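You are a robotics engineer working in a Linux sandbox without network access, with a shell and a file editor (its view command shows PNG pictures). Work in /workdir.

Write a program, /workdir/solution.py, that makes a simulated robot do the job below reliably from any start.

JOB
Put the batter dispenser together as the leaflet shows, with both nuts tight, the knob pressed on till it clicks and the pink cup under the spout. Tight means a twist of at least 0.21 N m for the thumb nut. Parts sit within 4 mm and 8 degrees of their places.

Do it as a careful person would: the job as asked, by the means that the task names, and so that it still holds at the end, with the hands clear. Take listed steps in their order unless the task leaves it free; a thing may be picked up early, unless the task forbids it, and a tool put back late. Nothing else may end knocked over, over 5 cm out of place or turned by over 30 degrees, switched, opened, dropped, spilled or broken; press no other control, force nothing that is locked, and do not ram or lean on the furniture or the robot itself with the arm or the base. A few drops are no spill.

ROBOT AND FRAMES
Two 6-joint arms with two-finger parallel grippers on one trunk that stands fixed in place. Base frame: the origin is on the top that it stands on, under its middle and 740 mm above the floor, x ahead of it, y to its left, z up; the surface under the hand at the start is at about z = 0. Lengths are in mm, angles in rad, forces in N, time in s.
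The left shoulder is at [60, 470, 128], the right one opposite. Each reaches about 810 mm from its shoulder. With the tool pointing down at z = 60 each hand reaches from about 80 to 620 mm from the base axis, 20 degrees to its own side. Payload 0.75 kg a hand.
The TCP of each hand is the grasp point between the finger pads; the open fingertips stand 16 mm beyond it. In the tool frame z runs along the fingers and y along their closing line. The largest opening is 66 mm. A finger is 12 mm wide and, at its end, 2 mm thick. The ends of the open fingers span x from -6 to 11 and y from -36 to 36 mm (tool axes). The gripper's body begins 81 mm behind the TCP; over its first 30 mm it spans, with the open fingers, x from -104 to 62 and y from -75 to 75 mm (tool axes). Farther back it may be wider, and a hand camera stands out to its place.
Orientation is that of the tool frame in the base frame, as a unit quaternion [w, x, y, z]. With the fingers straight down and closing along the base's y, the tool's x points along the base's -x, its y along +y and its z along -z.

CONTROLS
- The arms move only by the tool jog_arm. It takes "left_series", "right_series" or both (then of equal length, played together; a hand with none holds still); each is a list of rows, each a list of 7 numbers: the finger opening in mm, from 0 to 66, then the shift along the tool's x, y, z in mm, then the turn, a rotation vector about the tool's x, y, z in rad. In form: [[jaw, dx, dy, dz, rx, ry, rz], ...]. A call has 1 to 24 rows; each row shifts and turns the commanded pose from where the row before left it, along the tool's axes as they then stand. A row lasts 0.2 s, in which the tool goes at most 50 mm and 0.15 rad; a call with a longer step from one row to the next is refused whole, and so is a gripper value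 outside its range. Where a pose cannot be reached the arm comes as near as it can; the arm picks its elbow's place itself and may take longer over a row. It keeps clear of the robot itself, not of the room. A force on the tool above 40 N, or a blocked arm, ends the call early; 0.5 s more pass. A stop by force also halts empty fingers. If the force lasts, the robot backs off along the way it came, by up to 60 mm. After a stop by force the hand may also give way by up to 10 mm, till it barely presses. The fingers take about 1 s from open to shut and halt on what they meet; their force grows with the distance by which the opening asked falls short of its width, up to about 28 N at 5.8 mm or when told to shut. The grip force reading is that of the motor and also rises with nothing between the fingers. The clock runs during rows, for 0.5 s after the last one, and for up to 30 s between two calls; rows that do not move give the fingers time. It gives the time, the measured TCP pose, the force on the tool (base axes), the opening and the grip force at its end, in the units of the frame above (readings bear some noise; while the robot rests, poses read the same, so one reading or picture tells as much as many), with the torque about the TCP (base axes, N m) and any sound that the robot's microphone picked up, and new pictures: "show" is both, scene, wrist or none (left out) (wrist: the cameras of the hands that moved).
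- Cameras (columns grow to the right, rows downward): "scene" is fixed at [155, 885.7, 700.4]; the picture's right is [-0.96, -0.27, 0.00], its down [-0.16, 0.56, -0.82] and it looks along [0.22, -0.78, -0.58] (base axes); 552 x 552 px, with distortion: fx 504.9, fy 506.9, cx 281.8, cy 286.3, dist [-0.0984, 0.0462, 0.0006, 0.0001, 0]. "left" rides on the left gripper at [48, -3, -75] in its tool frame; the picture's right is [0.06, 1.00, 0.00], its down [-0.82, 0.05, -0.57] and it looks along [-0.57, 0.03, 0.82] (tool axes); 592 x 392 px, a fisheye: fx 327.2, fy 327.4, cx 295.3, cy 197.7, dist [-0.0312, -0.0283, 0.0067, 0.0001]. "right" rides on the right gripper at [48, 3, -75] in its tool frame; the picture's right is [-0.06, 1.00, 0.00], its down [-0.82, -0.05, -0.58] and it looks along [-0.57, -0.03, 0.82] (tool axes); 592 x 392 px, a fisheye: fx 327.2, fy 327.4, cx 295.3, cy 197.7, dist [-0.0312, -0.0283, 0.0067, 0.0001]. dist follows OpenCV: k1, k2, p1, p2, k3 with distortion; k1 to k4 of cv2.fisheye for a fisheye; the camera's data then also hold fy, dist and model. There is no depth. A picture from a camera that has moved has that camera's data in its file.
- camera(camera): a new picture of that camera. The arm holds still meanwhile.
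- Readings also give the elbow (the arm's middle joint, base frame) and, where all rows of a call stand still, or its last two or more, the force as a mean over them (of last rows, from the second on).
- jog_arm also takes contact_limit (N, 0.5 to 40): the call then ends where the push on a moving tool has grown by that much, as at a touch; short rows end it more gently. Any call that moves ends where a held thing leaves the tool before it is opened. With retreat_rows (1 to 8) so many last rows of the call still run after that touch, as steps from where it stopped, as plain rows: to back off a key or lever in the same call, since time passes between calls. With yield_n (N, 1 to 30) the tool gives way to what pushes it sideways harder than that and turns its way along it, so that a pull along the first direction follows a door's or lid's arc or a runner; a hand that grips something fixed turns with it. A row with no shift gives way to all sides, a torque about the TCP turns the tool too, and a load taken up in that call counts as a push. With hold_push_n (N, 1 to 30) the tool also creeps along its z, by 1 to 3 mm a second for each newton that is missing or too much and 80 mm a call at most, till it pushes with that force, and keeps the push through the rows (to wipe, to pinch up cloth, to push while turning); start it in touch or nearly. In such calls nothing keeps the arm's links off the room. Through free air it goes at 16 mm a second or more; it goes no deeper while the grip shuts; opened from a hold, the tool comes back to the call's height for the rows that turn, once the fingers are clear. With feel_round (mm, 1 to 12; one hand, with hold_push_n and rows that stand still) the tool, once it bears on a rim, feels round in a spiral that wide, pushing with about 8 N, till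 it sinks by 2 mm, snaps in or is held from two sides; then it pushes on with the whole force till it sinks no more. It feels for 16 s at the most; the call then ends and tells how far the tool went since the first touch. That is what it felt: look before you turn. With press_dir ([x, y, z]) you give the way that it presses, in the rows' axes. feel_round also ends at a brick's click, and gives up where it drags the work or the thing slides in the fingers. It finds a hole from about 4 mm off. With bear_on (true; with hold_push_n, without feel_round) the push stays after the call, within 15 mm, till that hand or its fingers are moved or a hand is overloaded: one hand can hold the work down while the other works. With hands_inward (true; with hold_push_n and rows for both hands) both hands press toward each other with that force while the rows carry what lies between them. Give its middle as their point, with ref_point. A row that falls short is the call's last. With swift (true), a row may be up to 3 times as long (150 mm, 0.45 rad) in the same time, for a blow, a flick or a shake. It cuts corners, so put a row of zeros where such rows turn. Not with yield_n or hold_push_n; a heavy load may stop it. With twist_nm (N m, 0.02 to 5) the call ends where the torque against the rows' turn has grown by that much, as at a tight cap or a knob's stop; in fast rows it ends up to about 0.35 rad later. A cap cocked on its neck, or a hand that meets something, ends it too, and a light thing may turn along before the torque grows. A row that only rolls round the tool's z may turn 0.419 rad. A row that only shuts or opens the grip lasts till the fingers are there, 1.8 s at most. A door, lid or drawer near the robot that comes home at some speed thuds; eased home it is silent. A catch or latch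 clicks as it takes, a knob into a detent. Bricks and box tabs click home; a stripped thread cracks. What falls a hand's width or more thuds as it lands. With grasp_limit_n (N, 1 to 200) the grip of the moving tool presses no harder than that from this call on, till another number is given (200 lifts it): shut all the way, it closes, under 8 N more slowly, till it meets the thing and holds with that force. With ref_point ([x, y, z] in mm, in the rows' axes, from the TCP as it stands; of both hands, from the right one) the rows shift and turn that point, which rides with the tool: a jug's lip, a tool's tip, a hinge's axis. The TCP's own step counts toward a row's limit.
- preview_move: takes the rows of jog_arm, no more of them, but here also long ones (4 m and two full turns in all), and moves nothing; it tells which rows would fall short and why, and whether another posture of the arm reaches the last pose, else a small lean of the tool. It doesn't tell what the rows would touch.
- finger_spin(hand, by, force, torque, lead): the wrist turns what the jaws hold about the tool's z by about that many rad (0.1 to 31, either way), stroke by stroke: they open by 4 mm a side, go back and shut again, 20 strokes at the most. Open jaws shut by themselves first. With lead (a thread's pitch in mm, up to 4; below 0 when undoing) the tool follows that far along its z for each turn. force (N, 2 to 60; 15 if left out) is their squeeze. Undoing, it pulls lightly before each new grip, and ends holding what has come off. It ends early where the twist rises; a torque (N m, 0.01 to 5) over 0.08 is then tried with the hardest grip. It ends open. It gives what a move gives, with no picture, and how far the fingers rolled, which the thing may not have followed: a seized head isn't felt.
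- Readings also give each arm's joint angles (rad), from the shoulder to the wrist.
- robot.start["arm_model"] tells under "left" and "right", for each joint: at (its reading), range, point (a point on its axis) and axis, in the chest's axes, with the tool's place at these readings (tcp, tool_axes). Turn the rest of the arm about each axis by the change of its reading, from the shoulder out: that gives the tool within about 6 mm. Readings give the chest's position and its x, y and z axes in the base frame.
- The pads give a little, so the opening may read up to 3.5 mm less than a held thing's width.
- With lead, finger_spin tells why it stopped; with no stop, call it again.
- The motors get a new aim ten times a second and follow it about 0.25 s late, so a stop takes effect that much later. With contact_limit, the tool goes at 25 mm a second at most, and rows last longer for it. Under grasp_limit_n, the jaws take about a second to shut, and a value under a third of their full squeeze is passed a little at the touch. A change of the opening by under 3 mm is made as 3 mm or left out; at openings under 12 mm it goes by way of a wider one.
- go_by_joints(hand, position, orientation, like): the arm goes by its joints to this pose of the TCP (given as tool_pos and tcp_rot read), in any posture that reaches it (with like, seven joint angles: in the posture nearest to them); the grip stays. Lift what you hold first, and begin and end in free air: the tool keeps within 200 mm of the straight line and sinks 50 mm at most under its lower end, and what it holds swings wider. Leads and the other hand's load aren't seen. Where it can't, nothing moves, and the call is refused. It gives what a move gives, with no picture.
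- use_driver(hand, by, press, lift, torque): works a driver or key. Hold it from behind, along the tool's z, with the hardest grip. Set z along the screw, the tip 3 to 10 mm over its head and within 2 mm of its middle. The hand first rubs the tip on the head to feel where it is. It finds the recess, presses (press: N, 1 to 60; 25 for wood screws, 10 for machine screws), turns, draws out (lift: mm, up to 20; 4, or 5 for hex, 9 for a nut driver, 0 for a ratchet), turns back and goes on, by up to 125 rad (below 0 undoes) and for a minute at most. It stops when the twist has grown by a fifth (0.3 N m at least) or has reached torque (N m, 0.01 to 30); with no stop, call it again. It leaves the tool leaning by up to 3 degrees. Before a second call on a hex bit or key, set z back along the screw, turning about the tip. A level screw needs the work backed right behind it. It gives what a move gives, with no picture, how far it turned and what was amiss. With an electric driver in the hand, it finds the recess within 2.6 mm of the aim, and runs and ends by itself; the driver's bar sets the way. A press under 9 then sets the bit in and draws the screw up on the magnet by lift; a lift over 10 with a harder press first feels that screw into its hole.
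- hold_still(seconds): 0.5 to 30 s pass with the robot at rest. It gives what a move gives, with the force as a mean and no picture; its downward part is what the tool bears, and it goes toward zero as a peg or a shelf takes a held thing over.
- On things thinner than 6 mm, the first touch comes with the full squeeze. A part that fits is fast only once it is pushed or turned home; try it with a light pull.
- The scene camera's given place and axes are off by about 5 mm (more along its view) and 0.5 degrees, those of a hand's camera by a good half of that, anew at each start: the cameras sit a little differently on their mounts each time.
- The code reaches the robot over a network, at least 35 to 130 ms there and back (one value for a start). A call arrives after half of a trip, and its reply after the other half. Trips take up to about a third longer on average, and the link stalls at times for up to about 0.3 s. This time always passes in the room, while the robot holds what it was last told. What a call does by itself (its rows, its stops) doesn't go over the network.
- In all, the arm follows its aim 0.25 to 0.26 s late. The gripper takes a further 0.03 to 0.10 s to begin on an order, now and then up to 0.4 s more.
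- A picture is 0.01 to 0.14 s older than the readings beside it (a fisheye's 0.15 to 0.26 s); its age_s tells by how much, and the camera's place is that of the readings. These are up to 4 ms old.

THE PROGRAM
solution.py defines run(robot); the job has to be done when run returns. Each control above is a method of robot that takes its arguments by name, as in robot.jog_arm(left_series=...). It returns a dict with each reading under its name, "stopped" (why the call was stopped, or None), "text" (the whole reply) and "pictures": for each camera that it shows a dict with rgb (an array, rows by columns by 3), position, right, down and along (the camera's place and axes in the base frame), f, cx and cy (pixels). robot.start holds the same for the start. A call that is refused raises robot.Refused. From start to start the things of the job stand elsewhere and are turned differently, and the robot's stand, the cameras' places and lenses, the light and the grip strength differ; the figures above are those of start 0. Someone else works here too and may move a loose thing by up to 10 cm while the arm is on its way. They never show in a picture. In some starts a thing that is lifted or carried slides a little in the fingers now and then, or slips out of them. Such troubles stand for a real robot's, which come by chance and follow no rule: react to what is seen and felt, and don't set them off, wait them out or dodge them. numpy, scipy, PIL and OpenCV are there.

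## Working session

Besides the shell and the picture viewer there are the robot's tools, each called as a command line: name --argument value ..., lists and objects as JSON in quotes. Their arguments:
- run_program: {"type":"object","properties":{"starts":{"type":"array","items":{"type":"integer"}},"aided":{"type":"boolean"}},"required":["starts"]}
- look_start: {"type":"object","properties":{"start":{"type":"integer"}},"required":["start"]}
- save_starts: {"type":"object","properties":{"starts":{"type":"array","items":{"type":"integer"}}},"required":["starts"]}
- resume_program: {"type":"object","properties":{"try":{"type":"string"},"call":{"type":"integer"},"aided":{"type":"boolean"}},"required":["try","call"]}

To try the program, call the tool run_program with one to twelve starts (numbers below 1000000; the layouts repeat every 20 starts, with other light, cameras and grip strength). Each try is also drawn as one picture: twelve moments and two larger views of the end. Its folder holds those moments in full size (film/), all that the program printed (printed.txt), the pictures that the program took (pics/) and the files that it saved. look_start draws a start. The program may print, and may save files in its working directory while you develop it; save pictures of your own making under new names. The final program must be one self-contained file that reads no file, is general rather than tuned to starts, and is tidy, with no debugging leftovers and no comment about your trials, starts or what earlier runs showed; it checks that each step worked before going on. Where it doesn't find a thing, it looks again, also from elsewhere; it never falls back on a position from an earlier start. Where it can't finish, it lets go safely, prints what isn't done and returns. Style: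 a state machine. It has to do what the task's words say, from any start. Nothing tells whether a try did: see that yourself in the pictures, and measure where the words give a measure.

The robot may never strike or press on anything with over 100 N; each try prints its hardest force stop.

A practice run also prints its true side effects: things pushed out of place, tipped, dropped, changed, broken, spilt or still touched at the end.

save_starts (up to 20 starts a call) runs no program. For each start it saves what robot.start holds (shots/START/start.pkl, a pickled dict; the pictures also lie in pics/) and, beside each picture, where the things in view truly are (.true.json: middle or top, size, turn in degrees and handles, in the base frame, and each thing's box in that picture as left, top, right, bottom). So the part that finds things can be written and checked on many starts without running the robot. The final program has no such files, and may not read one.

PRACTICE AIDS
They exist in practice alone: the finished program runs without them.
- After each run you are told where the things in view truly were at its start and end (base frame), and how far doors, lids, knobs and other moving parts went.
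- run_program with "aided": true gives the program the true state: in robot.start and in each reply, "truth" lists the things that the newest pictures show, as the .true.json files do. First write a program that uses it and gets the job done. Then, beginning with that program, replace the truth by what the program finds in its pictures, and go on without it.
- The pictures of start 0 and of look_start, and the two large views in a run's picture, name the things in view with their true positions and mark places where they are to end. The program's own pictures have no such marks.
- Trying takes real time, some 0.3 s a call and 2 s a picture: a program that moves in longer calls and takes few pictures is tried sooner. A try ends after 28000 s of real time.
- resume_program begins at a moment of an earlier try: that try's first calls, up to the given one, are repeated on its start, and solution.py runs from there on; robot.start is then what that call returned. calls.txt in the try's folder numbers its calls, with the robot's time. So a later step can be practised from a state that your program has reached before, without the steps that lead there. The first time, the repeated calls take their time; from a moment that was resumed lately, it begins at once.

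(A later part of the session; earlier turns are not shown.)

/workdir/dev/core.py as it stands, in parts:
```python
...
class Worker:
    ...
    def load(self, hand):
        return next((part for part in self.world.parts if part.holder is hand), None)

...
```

```bash
cd /workdir; cat src/70_hand.py src/86_skills.py
```

```text
# -------------------------------------------------------------------------- the hands

SAG, SHOULDER_LAG = np.array([0, 46, 19, 100, 70, 0]) * 1e-3, 0.072
PLAY, PLAY_UNDER_LOAD = np.array([2, 4.6, 2, 3, 3, 4]) * 1e-3, np.array([0, 31, 10, 0, 0, 0]) * 1e-3
LEVERS, LEVEL_FIRST = np.array([450, 500, 400, 150, 220, 110.0]), np.array([1, 1, 0.4])


class Trouble(Exception):
    """A step did not work out and has to be tried anew."""


def travel(a, b):
    return norm((b - a) * LEVERS)


class Hand(Arm):
    """An arm with soft joints, whose command has to lead it by their sag and dead band."""

    def __init__(self, name, side):
        super().__init__(side)
        self.name, self.jaw, self.last_gape, self.drift = name, WIDEST, WIDEST, np.zeros(6)
        self.joints = self.command = self.opening = self.force = self.twist = None
        self.home = self.postures(pose((290, 380 * side, 330), facing(-0.37 * side, 0.2)))[0]

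    def note(self, reply):
        angles = np.delete(reply[self.name + "_joint angles"], 2)
        rotation = Rotation.from_quat(np.roll(reply[self.name + "_tcp_rot"], -1)).as_matrix()
        self.joints = self.read_posture(angles, reply[self.name + "_tool_pos"], rotation, (0.1, 0.002))
        self.opening, self.force = reply[self.name + "_opening"], np.array(reply[self.name + "_wrist_force"])
        self.twist = -rotation[:, 2] @ reply[self.name + "_ft_torque"]

    def now(self):
        return self.tool(self.joints)

    def shoulder(self):
        return self.base[:3, 3]

    def friction(self, joints):
        """Sag and half the dead band of each joint."""
        weight = place(self.tool(joints, False), -120 * Z)
        load = self.jacobian(joints, False).T @ np.r_[Z, np.cross(weight, Z)] / 1000
        return SAG * load, PLAY + PLAY_UNDER_LOAD * abs(load)

    def slack(self):
        """Where each command lies in its joint's dead band."""
        return self.command - self.joints - self.friction(self.joints)[0] - self.drift

    def strain(self, point):
        """How far the command of a point of the tool lies beyond what the dead bands explain."""
        slack, play = self.slack(), self.friction(self.joints)[1]
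        motion = self.jacobian(self.joints) @ (slack - np.clip(slack, -play, play))
        return motion[:3] + np.cross(motion[3:], place(self.now(), point))

    def spare_lift(self):
        """How much higher the hand may be told to go before its shoulder lags too far."""
        return (SHOULDER_LAG + self.command[1] - self.joints[1]) * norm((self.now()[:3, 3] - self.shoulder())[:2])

    def commands(self, path):
        """Two commands for each posture: one takes up the dead band, the next one moves."""
        out, command, here = [], self.command, self.joints
        for goal in path:
            sense = np.sign(goal - here) * (abs(goal - here) > 2e-4)
            (sag, play), (next_sag, next_play) = self.friction(here), self.friction(goal)
            ready = command + sense * np.maximum(0.8 * play - sense * (command - here - sag - self.drift), 0)
            command = ready + goal - here + next_sag - sag + sense * (next_play - play)
            out, here = out + [ready, command], goal
        return out

    def learn(self, step, before, free):
        """A joint that has just moved has its command at the edge of its dead band, or beyond it if something held the hand back."""
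        sense, free = np.sign(step), free or (self.joints - before) @ (step * LEVERS ** 2) > 0.75 * norm(step * LEVERS) ** 2
        beyond = sense * self.slack() - self.friction(self.joints)[1]
        self.drift += np.clip(sense * (self.joints - before) / 0.009, 0, 0.85) * sense * (beyond if free else beyond.clip(max=0))

    def recall_command(self):
        """A large drift after a free move is no friction: the robot's command is not where it was taken to be."""
        if norm(self.drift * LEVERS) > 25:
            self.command, self.drift = self.command - self.drift, np.zeros(6)

    def rows(self, commands):
        frames = self.tool(commands, False)
        steps = np.linalg.inv(frames[:-1]) @ frames[1:]
        return np.c_[np.full(len(steps), self.jaw), steps[:, :3, 3], turn_of(steps[:, :3, :3])]

    def path_through(self, tools):
        """Postures through some tool poses, which may lie a trifle beyond the stretched arm."""
        path = [self.joints]
        for tool in tools:
            stretch = place(tool, -TOOL * Z) - self.shoulder()
            path.append(self.posture_near(shifted(tool, -np.clip(norm(stretch) - STRETCHED, 0, 10) * unit(stretch)), path[-1]))
            if path[-1] is None or abs(path[-1] - path[-2]).max() > 1.2:
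                raise Trouble("a pose is out of reach")
        return path[1:]

    def correction(self, tool, point, tilt, ease=0.3):
        """The posture that puts a point of the tool in its place. The wrist rests while the tilt is fine, the elbow
        while the point misses by less than ease without it, and no joint turns back through its dead band for a trifle."""
        if norm(turn_of(tool[:3, :3] @ self.now()[:3, :3].T)) > tilt:
            return self.path_through([tool])[0]
        at, slope = place(self.now(), point), self.jacobian(self.joints)[:, :3]
        slope, miss = slope[:3] - skew(at) @ slope[3:], place(tool, point) - at
        step = np.r_[np.linalg.lstsq(slope[:, :2], miss, rcond=None)[0], 0]
        if norm(miss - slope @ step) > ease:
            step = np.linalg.solve(slope, miss)
        trifling = (norm(slope.T * LEVEL_FIRST) * abs(step) < 0.3) & (step * self.slack()[:3] < 0)
        return self.joints + np.r_[step * ~trifling, 0, 0, 0]


class Rig:
    """Moves the hands and takes the pictures."""

    def __init__(self, robot, world):
        self.robot, self.world, self.clicks = robot, world, 0
        self.hands = self.left, self.right = Hand("left", 1), Hand("right", -1)
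        self.note(robot.start)
        for hand in self.hands:
            hand.command = hand.joints
            world.enter(hand, hand.SPREAD)

    def other(self, hand):
        return self.right if hand is self.left else self.left

    def note(self, reply):
        for hand in self.hands:
            hand.note(reply)

    def jog(self, series, **options):
        try:
            reply = self.robot.jog_arm(**{hand.name + "_series": np.asarray(rows).tolist() for hand, rows in series.items()}, **options)
        except self.robot.Refused as refusal:
            raise Trouble("a move was refused: %s" % refusal) from None
        self.note(reply)
        self.clicks += any(line.startswith("heard") and ("snap" in line or "click" in line) for line in reply["text"].splitlines())
        return reply

    def postures(self):
        return {hand: hand.joints for hand in self.hands}

    def openings(self):
        return {hand: hand.opening for hand in self.hands}

    def picture(self, hand):
        picture = self.robot.camera(camera=hand.name)["pictures"][hand.name]
        tool = camera_pose(picture) @ inverse(hand.nominal_mount)
        hand.joints = hand.read_posture(hand.joints, tool[:3, 3], tool[:3, :3], (0.05, 0.0001))
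        self.world.loosen(hand, hand.UNREST)
        return View(picture, hand, self.postures(), self.openings())

    def play(self, tracks, stride=35.0, rest=1, **options):
        """Runs the hands' commands through their tracks of joint commands, in step with each other."""
        dense = {hand: [hand.command] for hand in tracks}
        for goals in zip(*tracks.values()):
            lines = {hand: np.linspace(dense[hand][-1], goal, 9) for hand, goal in zip(tracks, goals)}
            rows = np.vstack([hand.rows(commands) for hand, commands in lines.items()])
            count = int(8.5 * max(norm(rows[:, 1:4]).max() / stride, norm(rows[:, 4:]).max() / 0.12)) + 1
            for hand, commands in lines.items():
                dense[hand].extend(np.linspace(commands[0], commands[-1], count + 1)[1:])
        dense = {hand: np.array(commands + commands[-1:] * rest) for hand, commands in dense.items()}
        for first in range(0, max(map(len, dense.values())) - 1, 24):
            parts = {hand: commands[first:first + 25] for hand, commands in dense.items()}
            reply = self.jog({hand: hand.rows(part) for hand, part in parts.items()}, **options)
            for hand, part in parts.items():
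                hand.command = hand.posture_near(hand.tool(part[-1], False), hand.joints, False, -1)
            if reply["stopped"] or any(travel(hand.command, hand.joints) > 120 for hand in tracks):
                self.resync(*tracks)
                raise Trouble("a move was stopped: %s" % reply["stopped"])

    def resync(self, *hands):
        for hand in hands:
            hand.command, hand.drift = hand.joints, np.zeros(6)

    def move(self, paths, stride=35.0, free=True):
        """Takes the hands along their paths of postures, which have the same length."""
        before = {hand: ([hand.joints] + list(path))[-2] for hand, path in paths.items()}
        self.play({hand: hand.commands(path) for hand, path in paths.items()}, stride, 1 if stride > 14 else 2)
        for hand, path in paths.items():
            hand.learn(path[-1] - before[hand], before[hand], free)

    def settle(self, hand, tool, point=0 * Z, tolerance=0.8, tilt=0.02, tries=8):
        """Creeps up on a near pose; returns the distance that is left."""
        for left in range(tries, -1, -1):
            miss = norm((place(tool, point) - place(hand.now(), point)) * LEVEL_FIRST)
            leaning = norm(turn_of(tool[:3, :3] @ hand.now()[:3, :3].T)) > tilt
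            if not left or (miss < tolerance and not leaning):
                return miss
            self.move({hand: [hand.correction(tool, point, tilt if left > tries // 2 else 3 * tilt)]}, 12)

    def glide(self, hand, tool, stride=15.0):
        """Goes straight to a near pose."""
        start = hand.now()
        count = int(norm(tool[:3, 3] - start[:3, 3]) / 40) + 1
        self.move({hand: hand.path_through(blend(start, tool, (i + 1) / count) for i in range(count))}, stride)

    def relax(self, *hands):
        """Sets each command to the middle of its dead band, so that the hands give way evenly."""
        self.play({hand: [hand.command - hand.slack()] for hand in hands}, 12)

    def roll(self, hand, angle):
        """Turns the last joint alone, clockwise as the hand sees it."""
        count = int(abs(angle) / 0.35) + 1
        reply = self.jog({hand: [[hand.jaw, 0, 0, 0, 0, 0, angle / count]] * count + [[hand.jaw, 0, 0, 0, 0, 0, 0]] * 2})
        hand.command = hand.command - np.eye(6)[5] * hand.side * angle
        if reply["stopped"]:
            self.resync(hand)
            raise Trouble("a turn was stopped: %s" % reply["stopped"])

    def push(self, hand, force, rows, **options):
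        """Presses straight down with a force while so many rows pass."""
        down = -hand.now()[2, :3]
        self.jog({hand: [[hand.jaw, 0, 0, 0, 0, 0, 0]] * rows}, hold_push_n=force, press_dir=down.tolist(), **options)
        self.resync(hand)

    def set_jaws(self, hands, opening, force=200):
        for hand in hands:
            hand.jaw, hand.last_gape = opening, hand.jaw or hand.last_gape
        self.play({hand: [hand.command] for hand in hands}, rest=6 if force < 20 else 4, grasp_limit_n=force)


# ----------------------------------------------------------------------------- skills

LOOKOUTS = ((210, 390, -90), (170, 150, -30), (330, 110, -70), (290, 260, 10), (410, 280, -50), (470, 400, -95))


class Worker:
    """Looks at parts, takes them and sets them down."""

    def __init__(self, robot):
        self.world, self.board = World(), Part("board")
        self.rig, self.finder = Rig(robot, self.world), Finder(self.world, self.board)
        self.planner = Planner(self.rig, self.board)

    def load(self, hand):
        return next((part for part in self.world.parts if part.holder is hand), None)

    def go(self, hand, goal, jaw=None):
        """Travels to a posture, sending the other hand home if it is in the way."""
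        jaw, other = hand.jaw if jaw is None else jaw, self.rig.other(hand)
        route = self.planner.space(hand, max(jaw, hand.opening)).route(hand.joints, goal)
        if route is None and travel(other.joints, other.home) > 40 and goal is not hand.home:
            self.park(other)
            route = self.planner.space(hand, max(jaw, hand.opening)).route(hand.joints, goal)
        if route is None:
            raise Trouble("no free route for the %s hand" % hand.name)
        hand.jaw = jaw
        self.rig.move({hand: route})
        hand.recall_command()

    def reach(self, hand, tool, jaw=None):
        goal = min(hand.postures(tool), key=discomfort, default=None)
        if goal is None:
            raise Trouble("a pose is out of reach")
        self.go(hand, goal, jaw)

    def park(self, *hands):
        for hand in hands:
            if travel(hand.joints, hand.home) > 40:
                self.go(hand, hand.home)

    def look_round(self, variant):
        """Pictures of the whole table, from places that change with the variant."""
        views, swerve = [], turn(Z * 2.4 * variant) @ X * min(variant, 1)
        self.park(*self.rig.hands)
        for hand in self.rig.hands:
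            for x, y, yaw in LOOKOUTS:
                tool = pose((x + 30 * swerve[0], (y + 30 * swerve[1]) * hand.side, 290), facing((yaw + 15 * swerve[0]) * hand.side * DEG))
                space = self.planner.space(hand, WIDEST)
                paths = (space.along([shifted(tool, rise * Z)], 25) for rise in (0, 45, 80))
                for path in itertools.islice(filter(None, paths), 1):
                    self.go(hand, path[0], WIDEST)
                    views.append(self.rig.picture(hand))
            self.park(hand)
        return views

    def watch(self, hands, focus, parts, avoid=(), **options):
        """Takes one of the free hands to where it sees the parts well; returns that hand, or None."""
        choices = {hand: self.planner.viewpoint(hand, focus, parts, avoid, **options) for hand in hands}
        hand = max(hands, key=lambda each: choices[each][0])
        if choices[hand][0] > 0:
            self.go(hand, choices[hand][1], WIDEST)
            return hand
        return None

    def close_looks(self, part):
        """Pictures of a part from two sides; where none is free, the hands are cleared and look from farther off."""
        views, near = [], max(140, 2.2 * part.reach)
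        for _ in range(3):
            hand = self.watch(self.rig.hands, part.centre(), [part], [view.eye for view in views], radius=part.reach,
                              distances=(near, near + 45, near + 110), slopes=(20, 32, 45, 60))
            if hand:
                views.append(self.rig.picture(hand))
            else:
                self.park(*self.rig.hands)
                near += 50
            if len(views) == 2:
                break
        return views

    def inspect(self, part):
        """Makes sure from near how a part lies; tells whether it is there."""
        views = self.close_looks(part)
        found = bool(views) and self.finder.refind(views, part)
        if found:
            self.level(part)
            self.world.fit(views, [part])
            debug_views(self, views, [part])
        return found

    def seek(self, views, part):
        """Looks from near at the places that have the colour of a part which the views did not make out."""
        for _, spot in self.finder.spots(views, part, 2):
            if part.frame is None:
                self.world.put(part, resting(part, spot + Z * self.finder.floor(spot)), spread(5, 5, 0.1))
                if not self.inspect(part):
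                    self.world.lose(part)

    def level(self, part):
        """A part that stands nearly on end on one floor stands quite on end."""
        up = np.sign(part.frame[2, 2])
        foot = place(part.frame, part.skin[up * part.skin[:, 2] < (up * part.skin[:, 2]).min() + 1])
        if part.name == "stand":
            if lean(part.frame) < 2 * DEG:
                self.world.put(part, levelled(part.frame), spread(2, 0.2, 0.0007, 0.01))
        elif part.name in SMALL and abs(part.frame[2, 2]) > np.cos(12 * DEG) and abs(self.finder.floor(foot) - foot[:, 2].mean()).max() < 4:
            spot = np.r_[part.centre()[:2], self.finder.floor(foot).max()]
            self.world.put(part, resting(part, spot, np.diag([1, up, up])), spread(1, 0.5, 0.002))
        elif part.name != "yoke":
            self.world.put(part, righted(part.frame), spread(1, 1, 0.01))

    def follow(self, views, parts, near, far=None):
        """Refits parts of which the first may have moved a little, or else by more; returns its support, 0 if it is not seen."""
        fits = []
        for doubt, searches in ((near, (5,)), (far, (24, 4))):
            if doubt is not None and max([support for support, _ in fits], default=0) < CLEARLY_SEEN:
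                saved = self.world.snapshot()
                self.world.loosen(parts[0], doubt)
                self.world.fit(views, parts, searches=searches)
                support, count = self.world.support(views, parts[0])
                log("   follow", parts[0].name, searches[0], round(support, 2), count, np.array([100 * self.world.support([v], p)[0] for p in parts for v in views]).round())
                debug_views(self, views, parts)
                if support > SEEN - 0.1 * parts[0].glints() and count > 12:
                    fits.append((support - 0.002 * searches[0], self.world.snapshot()))
                self.world.restore(saved, views)
        if not fits:
            return 0.0
        support, snapshot = max(fits, key=lambda fit: fit[0])
        self.world.restore(snapshot, views)
        return support

    def look(self, hands):
        return [self.rig.picture(hand) for hand in hands]

    def grips(self, hand, part):
        return max(part.grip.width - 6, 0.8) < hand.opening < part.grip.width + 4

    def close_in(self, part, hand, hold):
        """Brings the open fingers round a part, looking at it on the way."""
        rig = self.rig
        self.reach(hand, backed(part.frame @ hold, APPROACH), gape(part.grip))
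        for distance in (22, 5):
            before = part.centre()
            seen = self.follow(self.look([hand]), [part], spread(1, 0.3, 0.003, 0.005), spread(8, 0.5, 0.005, 0.05))
            if not seen or norm(part.centre() - before) > 7:
                raise Trouble("the %s is not where it was" % part.name)
            tool = part.frame @ hold
            rig.settle(hand, backed(tool, max(distance, min(norm(hand.now()[:3, 3] - tool[:3, 3]) - 8, 35))), tolerance=1.5, tries=4)
            rig.glide(hand, backed(tool, distance))
        if rig.settle(hand, tool, part.grip.depth * Z) > 4:
            raise Trouble("the fingers do not get round the %s" % part.name)

    def grasp(self, part, hand, hold):
        self.park(self.rig.other(hand))
        self.close_in(part, hand, hold)
        self.rig.set_jaws([hand], 0, part.grip.force)
        log("   grip opening %.1f" % hand.opening)
        if not self.grips(hand, part):
            raise Trouble("the fingers missed the %s" % part.name)
        frame = inverse(hand.now()) @ part.frame
        self.world.put(part, shifted(frame, -Y * (frame @ hold)[1, 3]), spread(0.5, 0.5, 0.01, 0.01), hand)

    def follow_load(self, part, eyes, others=()):
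        """Refits a held part, and the things near it, from new pictures."""
        views = self.look(eyes)
        if part.name == "spring":
            self.finder.find_coils(views[0], part, 0.05)
        if not self.grips(part.holder, part) or not self.follow(views, [part, *others], spread(1, 1, 0.03, 0.01), spread(4, 4, 0.15, 0.05)):
            raise Trouble("the %s has slipped" % part.name)
        log("   in hand", describe(part.frame))
        return views

    def refind_load(self, part):
        """Looks with both hands how a part now sits in the fingers; tells whether they see it."""
        hand, before = part.holder, part.frame
        at, pads = hand.now() @ before, place(hand.now(), part.grip.depth * Z)
        eye = self.watch([self.rig.other(hand)], place(at, part.middle), [part], [place(hand.now(), hand.mount[:3, 3])], radius=part.reach)
        views = self.look(filter(None, (hand, eye)))
        if part.name == "spring" and any(self.finder.find_coils(views[0], part, tilt) > 0.62 for tilt in (0.05, 0.25, 0.25)):
            return True
        turns = [hand.now()[:3, 1] * angle for angle in range(-60, 61, 12)] + [hand.now()[:3, 0] * angle for angle in (-22, -11, 11, 22)]
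        guesses = [(-0.002 * norm(vector), turned(at, turn(vector * DEG), pads)) for vector in turns]
        found = self.finder.choose(views, part, guesses, (24, 8, 4))
        self.world.put(part, inverse(hand.now()) @ part.frame if found else before, spread(1, 1, 0.02, 0.02), hand)
        return bool(found)

    def let_go(self, hand, opening):
        """Opens the fingers and draws them back."""
        part = self.load(hand)
        if part:
            self.world.put(part, hand.now() @ part.frame, spread(1, 1, 0.02, 0.01))
        self.rig.set_jaws([hand], opening)
        self.withdraw(hand)

    def retreat(self, hand, shifts, stride):
        """Makes the first of some short moves that ends with room round the hand, or else the roomiest."""
        space, gaps = self.planner.space(hand), []
        for shift in shifts:
            joints = hand.posture_near(shifted(hand.now(), shift), hand.joints, margin=0.05)
            gaps.append(min(space.gap(joints), 4) if joints is not None and abs(joints - hand.joints).max() < 1 else -np.inf)
        if max(gaps) > -np.inf:
            self.rig.glide(hand, shifted(hand.now(), shifts[np.argmax(gaps)]), stride)

    def withdraw(self, hand):
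        self.retreat(hand, [-share * APPROACH * hand.now()[:3, 2] for share in (1, 0.75, 0.55)], 10)

    def rise(self, hand, height):
        self.retreat(hand, [share * height * Z for share in (1, 0.7, 0.4)], 15)

    def lower(self, part, mouth, seat, guided=0.0, enough=-2.5, hardest=12.0):
        """Lowers a held part from mouth toward seat till it bears, or till its height over the seat is small enough.
        Below the height guided, the part is left to find its own way sideways."""
        hand, last = part.holder, -np.inf
        foot, span = part.frame[:3, 3], max(mouth[2, 3] - seat[2, 3], 1.0)
        for _ in range(40):
            here, push = place(hand.now(), foot), -hand.strain(foot)[2]
            height = here[2] - seat[2, 3]
            log("     lower h %.1f push %.1f off" % (height, push), (here - blend(seat, mouth, np.clip(height / span, 0, 1))[:3, 3])[:2], hand.force)
            if height < enough or push > 1.45 * hardest or (push > min(hardest, 3.5 if height < 2 else 7) and last - height < 0.7):
                break
            step = min(3.5 if height > span - 3 else np.clip((height - 3) / 2, 3, 14), max(1.2 * hardest - max(push, 0), 1.5))
            at = blend(seat, mouth, np.clip((height - step) / span, 0, 1))
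            at[2, 3], last = here[2] - step, height
            if height < guided:
                at[:2, 3] += np.clip(here - at[:3, 3], -1.5, 1.5)[:2]
            self.rig.move({hand: [hand.correction(at @ inverse(part.frame), foot, 0.05, 0.9)]}, 10, free=False)

    def stand_on_board(self, part, rest):
        """Sets a held part down in a resting pose."""
        hand = part.holder
        self.reach(hand, shifted(rest, LIFT * Z) @ inverse(part.frame))
        self.follow([self.rig.picture(hand)], [part, self.board], spread(1, 1, 0.03, 0.01), spread(4, 4, 0.15, 0.05))
        self.rig.glide(hand, shifted(rest, 9 * Z) @ inverse(part.frame))
        self.rig.settle(hand, shifted(rest, 5 * Z) @ inverse(part.frame), part.frame[:3, 3], 1.5, 0.03, 5)
        self.lower(part, shifted(rest, 5 * Z), rest)
        self.let_go(hand, release_gape(part.grip))

    def carry(self, stand, frames, holds):
        """Takes the stand through its poses, a post in each hand. Where a shoulder cannot keep it lifted, that end is dragged."""
        rig, last = self.rig, stand.frame
        for hand, hold in holds.items():
            self.close_in(stand, hand, hold)
        rig.set_jaws(rig.hands, 0)
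        if not all(self.grips(hand, stand) for hand in rig.hands):
            raise Trouble("the fingers missed the posts")
        holds = {hand: inverse(stand.frame) @ hand.now() for hand in rig.hands}
        unloaded = {hand: hand.drift.copy() for hand in rig.hands}
        try:
            rig.move({hand: hand.path_through([shifted(hand.now(), TAKE_UP * Z)]) for hand in rig.hands}, 9)
            for frame, height in [(frame, CARRIED) for frame in (frames[0], *frames)] + [(frames[-1], -5)]:
                tools = {hand: frame @ inverse(last) @ hand.now() for hand in rig.hands}
                for hand, tool in tools.items():
                    tool[2, 3] = min((frame @ holds[hand])[2, 3] + height, hand.now()[2, 3] + hand.spare_lift())
                rig.move({hand: hand.path_through([tool]) for hand, tool in tools.items()}, 7)
                last, misses = frame, np.array([(hand.now() - frame @ hold)[:3, 3] for hand, hold in holds.items()])
                log("   slide", describe(last), insets(self.board, last), misses.ravel(), [hand.force for hand in rig.hands], np.array([(hand.command-hand.joints)[1]*1e3 for hand in rig.hands]))
                self.world.put(stand, shifted(frame, misses.mean(0) * [1, 1, 0]), spread(4, 1, 0.005, 0.03))
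                if norm(misses[:, :2]).max() > 18:
                    raise Trouble("the stand does not come along")
        finally:
            for hand in rig.hands:
                hand.drift = unloaded[hand]
            rig.relax(*rig.hands)
        log("   carried", [((hand.now() - last @ hold)[:3, 3], hand.force, hand.opening) for hand, hold in holds.items()])
        rig.set_jaws(rig.hands, gape(stand.grip))
        for hand in rig.hands:
            self.withdraw(hand)
```

```bash
cd /workdir; cat src/30_parts.py src/80_plans.py
```

```text
# ---------------------------------------------------------------------------- parts
# A part's frame has its origin in the middle of its foot and z along its axis.

BOARD_HALF, BOARD_TOP = np.array([160.0, 400.0]), 12.0
PLATE_HALF, PLATE_TOP, POST_SPAN, POST_TOP, STUD_TOP = np.array([115.0, 65.0]), 25.0, 95.0, 160.0, 181.0
YOKE_THICKNESS, FLANGE, FUNNEL_TOP, COLLAR_TOP, ROD_TOP, LID_SKIRT = 8.0, 95.5, 135.0, 102.0, 186.0, 7.5

LEAFLET_LEAN = 28.7 * DEG

SMALL = ("cup", "nut", "knob", "spring", "lid")
COLOURS = dict(leaflet="pale", stand="pale", yoke="blue", lid="blue", funnel="steel", rod="red", knob="red", cup="pink",
               nut="black", spring="glint")

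# The pads take a part at a point that lies depth beyond the TCP, with their tips above low, or by up to rise higher.
# They squeeze with force. To mount the part, they have to lean from its axis by one of the pitches (degrees).
Grip = collections.namedtuple("Grip", "point width depth low rise pitches force")
GRIPS = {
    "stand": [Grip((POST_SPAN, 0, 148), 16, 0, 100, 0, (25, 35, 45, 55, 65, 75), 200)],
    "cup": [Grip((0, 0, 26), 48, 3, 11, 4, (0, 15, 30, 45, 55), 8)],
    "yoke": [Grip((0, 52.8, 4), 14.4, 10, -2, 5, (0, 15, 30, 40), 200)],
    "nut": [Grip((0, 0, 11.5), 31, 8, 3.5, 7, (0,), 200)],
    "funnel": [Grip((0, 44.3, 133), 4, -3, 105, 0, (0, 15, 30, 40), 200), Grip((0, 0, 20), 17.8, 8, -50, 6, (), 200)],
    "rod": [Grip((0, 0, 168), 8, 2, 140, 13, (15, 30, 45, 60, 75, 90), 200)],
    "spring": [Grip((0, 0, 18), 14.6, 7, 7, 8, (20, 30, 40, 50, 60, 75, 90), 200), Grip((0, 0, 10), 14.6, 9, 0, 6, (50, 60, 75, 90), 200)],
    "lid": [Grip((0, 0, 22), 26, 8, 14.5, 0, (15, 25, 35, 45), 200)],
    "knob": [Grip((0, 0, 17), 30, 6, 7, 8, (0, 15, 25, 35, 45, 55), 200)],
}


def tube(bore, radius, height, at):
    return Lathe([(bore, 0), (radius, 0), (radius, height), (bore, height), (bore, 0)], at)


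def board_solids():
    holders = [tube(6.7, 16.6, 26.6, (100, -185, BOARD_TOP)), tube(9.3, 20, 27.8, (60, -300, BOARD_TOP)), tube(0, 3.7, 8, (-20, -185, BOARD_TOP))]
    strips = [Slab((4, 30, 6), (x, 286, BOARD_TOP + 6)) for x in (-77, 47)]
    return [Slab(np.r_[BOARD_HALF, BOARD_TOP / 2], BOARD_TOP / 2 * Z, 1)] + holders + strips


def leaflet_solids():
    prop = Hull([(x, y, z) for x, z in ((2, 2), (2, 294), (165, 90)) for y in (-208, 208)])
    return [Slab((0.5, 210, 148), (0.5, 0, 148)), prop]


def stand_solids():
    post = [(0, PLATE_TOP), (7.9, PLATE_TOP), (7.9, POST_TOP), (3.85, POST_TOP), (3.85, 179.5), (3, STUD_TOP), (0, STUD_TOP)]
    return [Slab((115, 65, 7.5), 17.5 * Z, 2), tube(21.6, 24.7, 7.5, PLATE_TOP * Z),
            Lathe(post, POST_SPAN * X, soft=(4,)), Lathe(post, -POST_SPAN * X, soft=(4,))]


def cup_solids():
    return [Lathe([(0, 0), (18.4, 0), (23.9, 28.7), (25.25, 29.5), (25, 30.5), (22.7, 30), (17.6, 1.4), (0, 1.4)], soft=(2, 3, 4))]


def yoke_solids():
    return [Lozenge(60, 16, POST_SPAN, 45.6, 4.45, YOKE_THICKNESS)]


def nut_solids():
    return [Lathe([(4.1, 0), (7.9, 0), (7.9, 6.2), (15.5, 6.2), (15.5, 17), (4, 17), (4.1, 0)])]


def funnel_solids():
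    return [Lathe([(6, 0), (8.9, 0), (8.9, 31), (45, 79.2), (45, FLANGE), (51, FLANGE), (51, 97.6), (45, 97.6), (45, 133.3), (46.25, 134.6),
                   (44.75, FUNNEL_TOP), (43.8, 134.7), (44, 79), (6, 31), (6, 0)], soft=(2, 3, 8, 9, 10, 12, 13))]


def rod_solids():
    return [Lathe([(0, 0), (3.9, 0), (3.9, 28.9), (8.55, 34.3), (8.55, 44.7), (3.9, 48.7), (3.9, 98.9), (8.85, 98.9),
                   (8.85, COLLAR_TOP), (3.9, COLLAR_TOP), (3.9, 183.8), (2.7, ROD_TOP), (0, ROD_TOP)], soft=(3, 4))]


def coil_solids(phase):
    """The spring as it is seen from very near."""
    turns = np.linspace(0, 7.5, 1000)
    angles = 2 * np.pi * turns + phase
    return [Wire(np.c_[6.8 * np.cos(angles), 6.8 * np.sin(angles), np.interp(turns, (0.6, 6.9), (0.88, 27.12))], 0.7)]


def spring_solids():
    wire = 0.65 * np.array([(np.cos(angle), np.sin(angle)) for angle in np.arange(9) * np.pi / 4])
    return [Lathe(wire + (6.7, height), soft=range(9)) for height in (1.35, 26.6)] + [Lathe([(7.35, 1.85), (7.35, 25.1)])]


def lid_solids():
    return [Lathe([(4.85, 0), (40.6, 0), (43, LID_SKIRT), (47, LID_SKIRT), (47, 11.5), (12.9, 11.5), (12.9, 29.6), (4.85, 29.6), (4.85, 0)])]


def knob_solids():
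    return [Lathe([(0, 16), (4.3, 16), (4.3, 0), (8.9, 0), (8.9, 12), (15, 12), (15, 21.9), (12, 25), (0, 25), (0, 16)], soft=(1,))]


SOLIDS = dict(board=board_solids, leaflet=leaflet_solids, stand=stand_solids, cup=cup_solids, yoke=yoke_solids, nut=nut_solids,
              funnel=funnel_solids, rod=rod_solids, spring=spring_solids, lid=lid_solids, knob=knob_solids)


# -------------------------------------------------------------- the robot's own shape

FINGERTIP, WIDEST, LINK_RADII = 16.0, 66.0, (50.0, 42.0)
HAND_BODY = [Hull.box((-27, 27), (-77, 77), (-112, -76)), Hull.box((25, 63), (-16, 16), (-100, -68)),
             Hull.box((-116, -25), (-28, 28), (-162, -95)), Hull.box((-37, 37), (-36, 36), (-235, -112))]
FINGER = [(-3, 0, FINGERTIP), (8, 0, FINGERTIP), (-3, 2.5, FINGERTIP), (8, 2.5, FINGERTIP),
          (-28, 4, -43), (24, 4, -43), (-28, 26, -43), (24, 26, -43), (-28, 4, -80), (28, 4, -80), (-28, 27, -80), (28, 27, -80)]


@functools.lru_cache(None)
def finger_hulls(opening):
    return [Hull([(x, side * (opening / 2 + y), z) for x, y, z in FINGER]) for side in (-1, 1)]


def segment_gap(points, a, b):
    share = np.clip((points - a) @ (b - a) / ((b - a) @ (b - a)), 0, 1)
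    return norm(points - a - share[:, None] * (b - a))


def arm_hides(frames, opening, points, eye):
    """Which of the points an arm with these link frames hides from the eye."""
    hidden = np.zeros(len(points), bool)
    for hull in finger_hulls(round(opening)) + HAND_BODY:
        hidden |= hull.hides(local(frames[6], points), local(frames[6], eye), 1.5)
    way, far = unit(points - eye), norm(points - eye)
    for a, b, radius in zip(frames[1:3], frames[2:4], LINK_RADII):
        knots = line(a[:3, 3], b[:3, 3], 30)[0] - eye
        along = way @ knots.T
        hidden |= ((norm(knots) ** 2 - along ** 2 < radius ** 2) & (along > 0) & (along < far[:, None])).any(1)
    return hidden


def arm_skin(frames, opening):
    """Points on an arm with these link frames."""
    points = [place(frames[6], hull.skin(12)) for hull in finger_hulls(round(opening)) + HAND_BODY]
    for a, b, radius in zip(frames[1:3], frames[2:4], LINK_RADII):
        way = b[:3, 3] - a[:3, 3]
        sleeve = Lathe([(0, -radius), (radius, -20), (radius, norm(way) + 20), (0, norm(way) + radius)])
        points.append(place(pose(a[:3, 3], swing(Z, way)), sleeve.skin(25)))
    return np.vstack(points)


# ------------------------------------------------------------------------------ plans

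APPROACH, HOVER, LIFT, STRAY = 45.0, 16.0, 40.0, 8.0
ANY_PITCH = (0, 15, 30, 45, 60, 75, 90, 105, 120, 135, 145)
LYING = dict(knob=[90], nut=[38, 90], cup=[78], funnel=[66], spring=[90])

# A hold is the tool's pose in the part's frame. Spin turns the part's goal about its axis.
Plan = collections.namedtuple("Plan", "cost hand grip hold spin", defaults=[np.eye(4)])


def hold_at(grip, pitch, side=1, heading=0.0):
    rotation = facing(heading, pitch)
    point = np.array(grip.point, float) * [1, side, 1]
    position = point - rotation @ [2 * abs(np.sin(pitch)), 0, grip.depth]
    lowest = place(pose(position, rotation), [(-3, 0, FINGERTIP), (8, 0, FINGERTIP)])[:, 2].min()
    return pose(position + Z * max(grip.low - lowest, 0) * (abs(pitch) < 1.3), rotation)


def holds(grip, pitches):
    signed = sorted({sign * pitch for pitch in pitches for sign in (1, -1)}, key=abs)
    return [(pitch * DEG, hold_at(grip, pitch * DEG, side)) for pitch in signed for side in ((1, -1) if grip.point[1] else (1,))]


def gape(grip):
    return min(WIDEST, grip.width + 24)


def release_gape(grip):
    return min(WIDEST, grip.width + 16)


def backed(tool, distance):
    return tool @ pose(-distance * Z)


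def righted(frame):
    """The frame spun about its z so that its y lies level."""
    level = frame[2, :3]
    return frame @ pose(0 * Z, turn(Z * np.arctan2(level[1], level[0])))


def ends(part, frame):
    """The frames that fit a part in this pose: either end of a lying spring can be its foot."""
    if part.name == "spring" and lean(frame) > 60 * DEG:
        return [frame, righted(turned(frame, turn(Z * np.pi), place(frame, part.middle)))]
    return [frame]


def resting(part, spot, rotation=np.eye(3)):
    """The pose in which a part with this rotation lies on a spot."""
    frame = pose(spot - rotation @ part.middle, rotation)
    return shifted(frame, Z * (spot[2] - place(frame, part.skin)[:, 2].min()))


class Planner:
    """Chooses grasps, routes and viewpoints from what the world model holds."""

    def __init__(self, rig, board):
        self.rig, self.world, self.board = rig, rig.world, board

    def skins(self, skip=()):
        return [place(part.pose_at(self.rig.postures()), part.skin) for part in self.world.parts if part not in skip]

    def space(self, hand, opening=None, skip=(), alone=False, extra=()):
        held = [part for part in self.world.parts if part.holder is hand]
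        obstacles, other = self.skins(held + list(skip)) + list(extra), self.rig.other(hand)
        if not alone:
            obstacles.append(arm_skin(other.links(other.joints), other.opening))
        load = place(held[0].frame, held[0].skin) if held and held[0] not in skip else None
        return Space(hand, self.board, obstacles, hand.opening if opening is None else opening, load)

    @staticmethod
    def best(space, options, margins):
        """Of (key, tool poses) options, the most comfortable one with room: (cost, key), or None."""
        ranked = []
        for key, tools in options:
            costs = [min(map(discomfort, space.hand.postures(tool, margin=0.08)), default=np.inf) for tool in (tools[0], tools[-1])]
            ranked.append((np.mean(costs), key, tools))
        found = []
        for cost, key, tools in sorted(ranked, key=lambda option: option[0]):
            if cost > min([total for total, _ in found], default=50):
                break
            path = space.along(tools, margins)
            if path:
                found.append((cost + 0.05 * max(12 - space.gap(path[0]), 0) + 0.1 * max(3 - space.gap(path[-1]), 0), key))
        return min(found, key=lambda option: option[0], default=None)

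    def pick_up(self, space, part, at, hold, most):
        """The best turn of a hold about the part's axis for taking it, raised by most at most: (cost, hold), or None."""
        for rise in np.linspace(0, most, 1 + int(np.ceil(most / 3))):
            options = []
            for spin in part.spins():
                tool = shifted(at @ spin @ hold, rise * Z)
                if tool[2, 2] < -0.15 and abs(tool[2, 1]) < 0.5 and space.hand.postures(shifted(tool, LIFT * Z)):
                    options.append((inverse(at) @ tool, [backed(tool, APPROACH), backed(tool, APPROACH / 2), tool]))
            found = self.best(space, options, (7, 2, 1.5))
            if found or not options:
                return found and (found[0] + 0.05 * rise, found[1])
        return None

    def set_down(self, space, part, mouth, seat, hold):
        """The best spin of a part's goal for bringing it there: (cost, spin), or None."""
        options = []
        for spin in part.spins():
            first, last = mouth @ spin @ hold, seat @ spin @ hold
            if last[2, 2] < 0.05 and abs(last[2, 1]) < 0.5:
                options.append((spin, [shifted(first, HOVER * Z), blend(first, last, 0.5), backed(last, APPROACH), last]))
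        return self.best(space, options, (6, 2, 7, 1.5))

    def picks(self, part, at, pitches=None):
        """The plans for taking a part from a pose, the best first; with no pitches given, those that are fit to mount it."""
        found = []
        for hand, (rank, grip) in itertools.product(self.rig.hands, enumerate(GRIPS[part.name])):
            space = self.space(hand, gape(grip), [part], True, [place(at, part.skin)])
            for pitch, hold in holds(grip, pitches or grip.pitches):
                pick = self.pick_up(space, part, at, hold, grip.rise)
                if pick:
                    found.append(Plan(pick[0] + 0.5 * pitch ** 2 + 0.3 * (pitch < 0) + rank, hand, grip, pick[1]))
        return sorted(found, key=lambda pick: pick.cost)

    def transfer(self, part, picks, mouth, seat):
        """The best of the picks for bringing a part to a seat, or None."""
        plans, spaces = [], functools.cache(lambda hand, grip: self.space(hand, release_gape(grip), [part], True, [place(seat, part.skin)]))
        for pick in picks:
            put = all(plan.cost > pick.cost for plan in plans) and self.set_down(spaces(pick.hand, pick.grip), part, mouth, seat, pick.hold)
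            if put:
                plans.append(pick._replace(cost=pick.cost + put[0], spin=put[1]))
        return min(plans, key=lambda plan: plan.cost, default=None)

    def putting_by(self, part, picks, rest):
        return self.transfer(part, picks[:8], shifted(rest, (LIFT - HOVER) * Z), rest)

    def free_spots(self, part, near, keep_off=()):
        """Places on the board, or on the table before it, that have room round them, the nearest first."""
        grid = np.array([(x, y, BOARD_TOP * (x > -BOARD_HALF[0])) for x in range(-275, 126, 25) for y in range(-325, 326, 25)])
        grid = place(self.board.frame, grid[abs(abs(grid[:, 0]) - BOARD_HALF[0]) > part.reach + 10 + 20 * (grid[:, 2] == 0)])
        points = np.vstack(self.skins([part, self.board]) + FIXTURES + list(keep_off)
                           + [place(self.board.frame, solid.skin(8)) for solid in self.board.solids[1:]])
        room = cKDTree(points[:, :2]).query(grid[:, :2])[0] - part.reach
        order = np.argsort(norm(grid - near) - 2 * np.minimum(room, 70))
        return grid[order][room[order] > 22]

    def relay(self, part, picks, near, onward, keep_off=()):
        """A plan and a pose for standing a part on the board such that onward(pose) holds, if possible all round that pose too; or None."""
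        fallback = None
        for spot in self.free_spots(part, near, keep_off)[:30] if picks else ():
            rest = resting(part, spot)
            plan = self.putting_by(part, picks, rest)
            if plan and onward(rest):
                if all(onward(shifted(rest, STRAY * way)) for way in (X, Y, -X, -Y)):
                    return plan, rest
                fallback = fallback or (plan, rest)
        return fallback

    def lay_down(self, part, picks, near, onward):
        """A plan and a pose for laying a part on its side, or a little short of that, such that onward(pose on its side) holds; or None."""
        spots = self.free_spots(part, near)[:30:3] if picks else ()
        for short, tilt, spot, heading in itertools.product((0, 10), LYING[part.name], spots, np.arange(0, 360, 30) * DEG):
            lying, rest = [resting(part, spot, turn(Z * heading) @ turn(Y * (tilt + more) * DEG)) for more in (0, short)]
            plan = self.putting_by(part, picks, rest)
            if plan and onward(lying):
                return plan, rest
        return None

    def clear_share(self, hand, eye, focus, parts, radius):
        """How much of the parts' outlines near the focus an eye would see."""
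        shares, postures = [], self.rig.postures()
        for part in parts:
            points = part.outline(part.pose_at(postures), eye, 0.02)[0]
            points = points[norm(points - focus) < radius]
            if len(points):
                shares.append(self.world.in_sight(hand, eye, points, part, postures, self.rig.openings()).mean())
        return (min(shares) + np.mean(shares)) / 2 if shares else 1.0

    def viewpoint(self, hand, focus, parts, avoid=(), distances=(165, 210, 280), slopes=(12, 25, 40, 60), radius=30.0):
        """A posture whose camera sees much of the parts near the focus, from a new side: (score, posture)."""
        space, options = self.space(hand, WIDEST), []
        for heading, slope, distance in itertools.product(np.arange(0, 360, 20) * DEG, slopes, distances):
            rotation = facing(heading, (55 - slope) * DEG)
            sight = rotation @ hand.mount[:3, 2]
            tool = pose(focus - distance * sight - rotation @ hand.mount[:3, 3], rotation)
            joints = min(hand.postures(tool, margin=0.1), key=discomfort, default=None)
            if joints is not None and joints[2] > 0.4 and abs(joints[4]) > 0.25:
                fresh = min([norm(np.cross(sight, unit(focus - eye))) for eye in avoid], default=1)
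                merit = (0.25 + fresh) * min(distances) / distance * np.exp(-0.15 * discomfort(joints) - 0.002 * abs(slope - slopes[1]))
                options.append((merit, joints, focus - distance * sight))
        found = []
        for merit, joints, eye in sorted(options, key=lambda option: -option[0]):
            if len(found) > 24 or merit < max([score for score, _ in found], default=0):
                break
            if space.gap(joints) > 30:
                found.append((merit * self.clear_share(hand, eye, focus, parts, radius), joints))
        return max(found, key=lambda option: option[0], default=(0, None))
```

```bash
cd /workdir; cat /tmp/n1.py; grep -h "twists" runs/03[5-9]_*/log.txt | tail -60
```

```text
exec(open('/workdir/dev/ld.py').read())
for run,n in (('037_start150',267),('037_start151',241),('037_start145',466),('034_start119',539),('034_start119',604),('038_start171',-1),('038_start174',-1),('038_start177',-1),('038_start178',-1),('038_start175',-1)):
    fs=sorted(glob.glob('/workdir/runs/%s/states/*'%run));print(run)
    if n<0: sel=[f for i,f in enumerate(fs) if 'tighten' in f or 'tighten' in fs[i-1] or (i+1<len(fs) and 'tighten' in fs[i+1])]
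    else: sel=[f for f in fs if n-14<=int(f.split('/')[-1][:4])<=n and 'survey' not in f]
    for f in sel:
        j,name,k=load_job(f);fix_job(j);h=j.plan.hand
        if j.step.name!='nut' or 'regrip' in f: continue
        o=local(h.now(),j.seat()[:3,3]);print('  ',k,name,'seat in tool',o.round(1),'opening %.1f'%h.opening,'force',h.force,'twist %.2f'%h.twist,'cmd-now',(h.tool(h.command-h.friction(h.joints)[0]-h.drift)-h.now())[:3,3].round(1))
 487  713    twists [10.  9.  9. 12. 16. 17. 18. 20. 27. 25. 32. 38.]
 632  884    twists [10. 22. 24. 17. 12. 12. 21. 22. 24. 31. 34. 40.]
 413  640    twists [10.]
 429  662    twists [10. 19. 21. 25. 29. 31. 35.]
 660  970    twists [10. 20. 27. 34. 33.]
 346  566    twists [10. 15. 15. 23. 28. 31. 29. 37.]
 512  768    twists [10. 22. 20. 24. 25. 29. 39. 42.]
 484  742    twists [10.  8. 11. 12. 14. 18. 18. 26. 27. 29. 36. 43.]
 649  949    twists [10. 10.  8. 13. 16. 18. 22. 27. 27. 33. 35.]
 381  609    twists [10. 35. 37.]
 513  759    twists [10. 22. 28. 32. 35.]
 376  661    twists [10. 26. 21. 21. 21. 13. 15. 26. 29. 33. 33.]
 521  840    twists [10. 30. 38.]
 424  655    twists [10. 25. 25. 30. 35. 30.]
 590  842    twists [10. 23. 30. 31. 36.]
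 552  842    twists [10. 19. 11. 18. 16. 21. 25. 30. 36. 35.]
 745 1098    twists [10. 21. 22. 26. 31. 38.]
 309  511    twists [10. 10. 10. 16. 17. 17. 20. 26. 28. 45.]
 542  895    twists [10. 22. 26. 29. 31. 29. 25.  7. 30. 32. 40.]
 350  586    twists [10. 10. 10. 21. 21. 26. 21. 27. 31. 38.]
 475  801    twists [10.]
 494  829    twists [10. 23. 20. 10.  7. 33. 34. 34.]
 380  556    twists [10. 23. 29. 30. 33. 35.]
 568  834    twists [10. 18. 24. 24. 30. 30. 22. 40. 48.]
 275  476    twists [10. 20. 22. 29. 33. 38.]
 539  886    twists [10. 24.  7. 30. 30. 33. 34.]
 418  632    twists [10. 13. 15. 17. 20. 23. 26. 35. 35.]
 585  908    twists [10. 21. 21. 16. 23. 29. 31. 25.]
 603  931    twists [10. 24. 20. 14.  5. 41. 40. 46.]
 255  445    twists [10. 25. 25. 31. 39.]
 415  648    twists [10. 23. 29. 27. 30. 35.]
 245  429    twists [10. 16. 22. 26. 31. 31. 34.]
 264  478    twists [10. 12.  9. 19. 26. 25. 33. 37.]
 448  729    twists [10.  8.  9. 11. 15. 15. 16. 19. 25. 30. 32. 37.]
 240  453    twists [10.]
 258  477    twists [10. 18. 22. 28. 32. 31. 37.]
 418  693    twists [10. 21. 23. 26. 29. 34. 36.]
 256  450    twists [10. 16. 18. 22. 27. 32. 34. 40.]
 426  656    twists [10. 19. 21. 24. 36. 33. 35.]
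 417  625    twists [10.  3. 17. 22. 25. 14.  7. 18. 23. 31. 32. 33.]
 324  530    twists [10.]
 351  565    twists [10. 21. 14. 19. 23. 24. 34. 32. 17. -4. 16. 11. 19. 46. 47.]
 496  758    twists [10. 17. 17.]
 515  777    twists [10. 33. 34.]
 258  459    twists [10. 19. 24. 29. 30. 35.]
 427  680    twists [10. 21.  7. 21. 22. 27. 23. 28. 37. 32.]
 631  640    twists [10. 14. 16.  9. 13. 18. 30. 26. 33. 33. 32.]
```

```bash
cd /workdir; ls runs | tail -30; cat runs/040_start190/printed.txt; grep -n "left the tool" runs/040_start190/calls.txt | head; head -c 1500 runs/040_start190/calls.txt
```

```text
036_start128
036_start129
036_start132
036_start133
036_start139
037_start140
037_start143
037_start144
037_start145
037_start146
037_start150
037_start151
037_start154
038_start170
038_start171
038_start173
038_start174
038_start175
038_start176
038_start177
038_start178
039_start170
040_start181
040_start182
040_start189
040_start190
040_start193
040_start195
040_start196
040_start198
Trouble in tighten: a turn was stopped: stopped in row 3 (left hand): the held thing left the tool; the commanded pose is now the measured one
Trouble in tighten: a move was stopped: stopped in row 1 (left hand): the held thing left the tool; the commanded pose is now the measured one
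Trouble in stroke: a turn was stopped: stopped in row 5 (left hand): the held thing left the tool; the commanded pose is now the measured one
Trouble in stroke: a turn was stopped: stopped in row 5 (left hand): the held thing left the tool; the commanded pose is now the measured one
Trouble in stroke: a turn was stopped: stopped in row 5 (left hand): the held thing left the tool; the commanded pose is now the measured one
Trouble in tighten: a turn was stopped: stopped in row 3 (left hand): the held thing left the tool; the commanded pose is now the measured one
Trouble in pick: the spring is not where it was
The dispenser is put together.
1 2.6 s jog_arm
2 5.4 s jog_arm
3 8.6 s jog_arm
4 8.6 s camera
5 11.6 s jog_arm
6 11.7 s camera
7 14.2 s jog_arm
8 14.2 s camera
9 17.9 s jog_arm
10 17.9 s camera
11 20.9 s jog_arm
12 21.0 s camera
13 23.4 s jog_arm
14 23.4 s camera
15 26.8 s jog_arm
16 30.0 s jog_arm
17 30.1 s camera
18 33.1 s jog_arm
19 33.1 s camera
20 35.5 s jog_arm
21 35.6 s camera
22 39.2 s jog_arm
23 39.2 s camera
24 42.2 s jog_arm
25 42.3 s camera
26 44.7 s jog_arm
27 44.8 s camera
28 48.2 s jog_arm
29 80.7 s jog_arm
30 80.8 s camera
31 84.1 s jog_arm
32 84.1 s camera
33 91.0 s jog_arm
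34 91.0 s camera
35 96.9 s jog_arm
36 101.3 s jog_arm
37 101.3 s camera
38 108.2 s jog_arm
39 113.7 s jog_arm
40 114.8 s jog_arm
41 114.9 s camera
42 116.6 s jog_arm
43 118.0 s jog_arm
44 118.0 s camera
45 119.6 s jog_arm
46 120.7 s jog_arm
47 122.1 s jog_arm
48 123.5 s jog_arm
49 125.5 s jog_arm
50 127.6 s jog_arm
51 127.7 s camera
52 131.2 s jog_arm
53 131.2 s camera
54 133.1 s jog_arm
55 134.5 s jog_arm
56 135.8 s jog_arm
57 137.2 s jog_arm
58 139.0 s jog_arm
59 142.0 s jog_arm
60 147.2 s jog_arm
61 147.2 s camera
62 150.5 s jog_arm
63 150.6 s camera
64 154.4 s jog_arm
65 157.6 s jog_arm
66 162.1 s jog_arm
67 162.2 s camera
68 163.8 s jog_arm
69 165.4 s jog_arm
70 166.6 s jog_arm
71 166.7 s camera
72 168.1 s jog_arm
73 169.3 s jog_arm
74 170.7 s jog_arm
75 174.1 s jog_arm
76 174.1 s camera
77 175.8 s jog_arm
78 177.2 s jog_arm
79 178.3 s jog_arm
80 178.4 s camera
81 179.9 s jog_arm
82 181.1 s jog_arm
83 182.4 s jog_a
```

```bash
cd /workdir; cat dev/stub.py; cat dev/tr.py; cat dev/build.sh; ls runs/040_start190 runs/038_start177; python3 - <<'E'
import json,glob
f=sorted(glob.glob('/workdir/runs/038_start177/pics/*.true.json'))
print(len(f))
if f:
    d=json.load(open(f[len(f)//2])); print(json.dumps(d)[:2500])
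E
```

```text
import sys;sys.path.insert(0,'/workdir/dev')
from core import *
def run(robot):
    dev_run(robot,lambda j,s:j.counts['troubles',len(j.mounted)]>6)
import sys,glob,pickle,numpy as np
np.set_printoptions(precision=0,suppress=True,linewidth=200)
d=glob.glob('/workdir/runs/%s*'%sys.argv[1])[0];a,b=int(sys.argv[2]),int(sys.argv[3])
for f in sorted(glob.glob(d+'/views/*.pkl')):
    n=int(f[-8:-4])
    if a<=n<=b:
        v=pickle.load(open(f,'rb'))
        print(n,v['hand'][0],v['joints'][v['hand']]*1000,' | '.join('%s %s %d t%d %s'%(t['name'].split()[-1],np.array(t['centre']),t['yaw'],t['tilt'],np.array(t.get('foot_top_z',[0]))) for t in v['truth'] or [] if t['name'].split()[-1] in sys.argv[4:] and (t['centre'][2]>60 or len(sys.argv)==5)))
#!/bin/bash
cd /workdir; cat src/*.py dev/debug.py > dev/core.py
python3 dev/final.py
runs/038_start177:
calls.txt
dbg
film
film.png
log.txt
pics
printed.txt
solution.py
states
trace.pkl
views

runs/040_start190:
calls.txt
film
film.png
pics
printed.txt
solution.py
0
```

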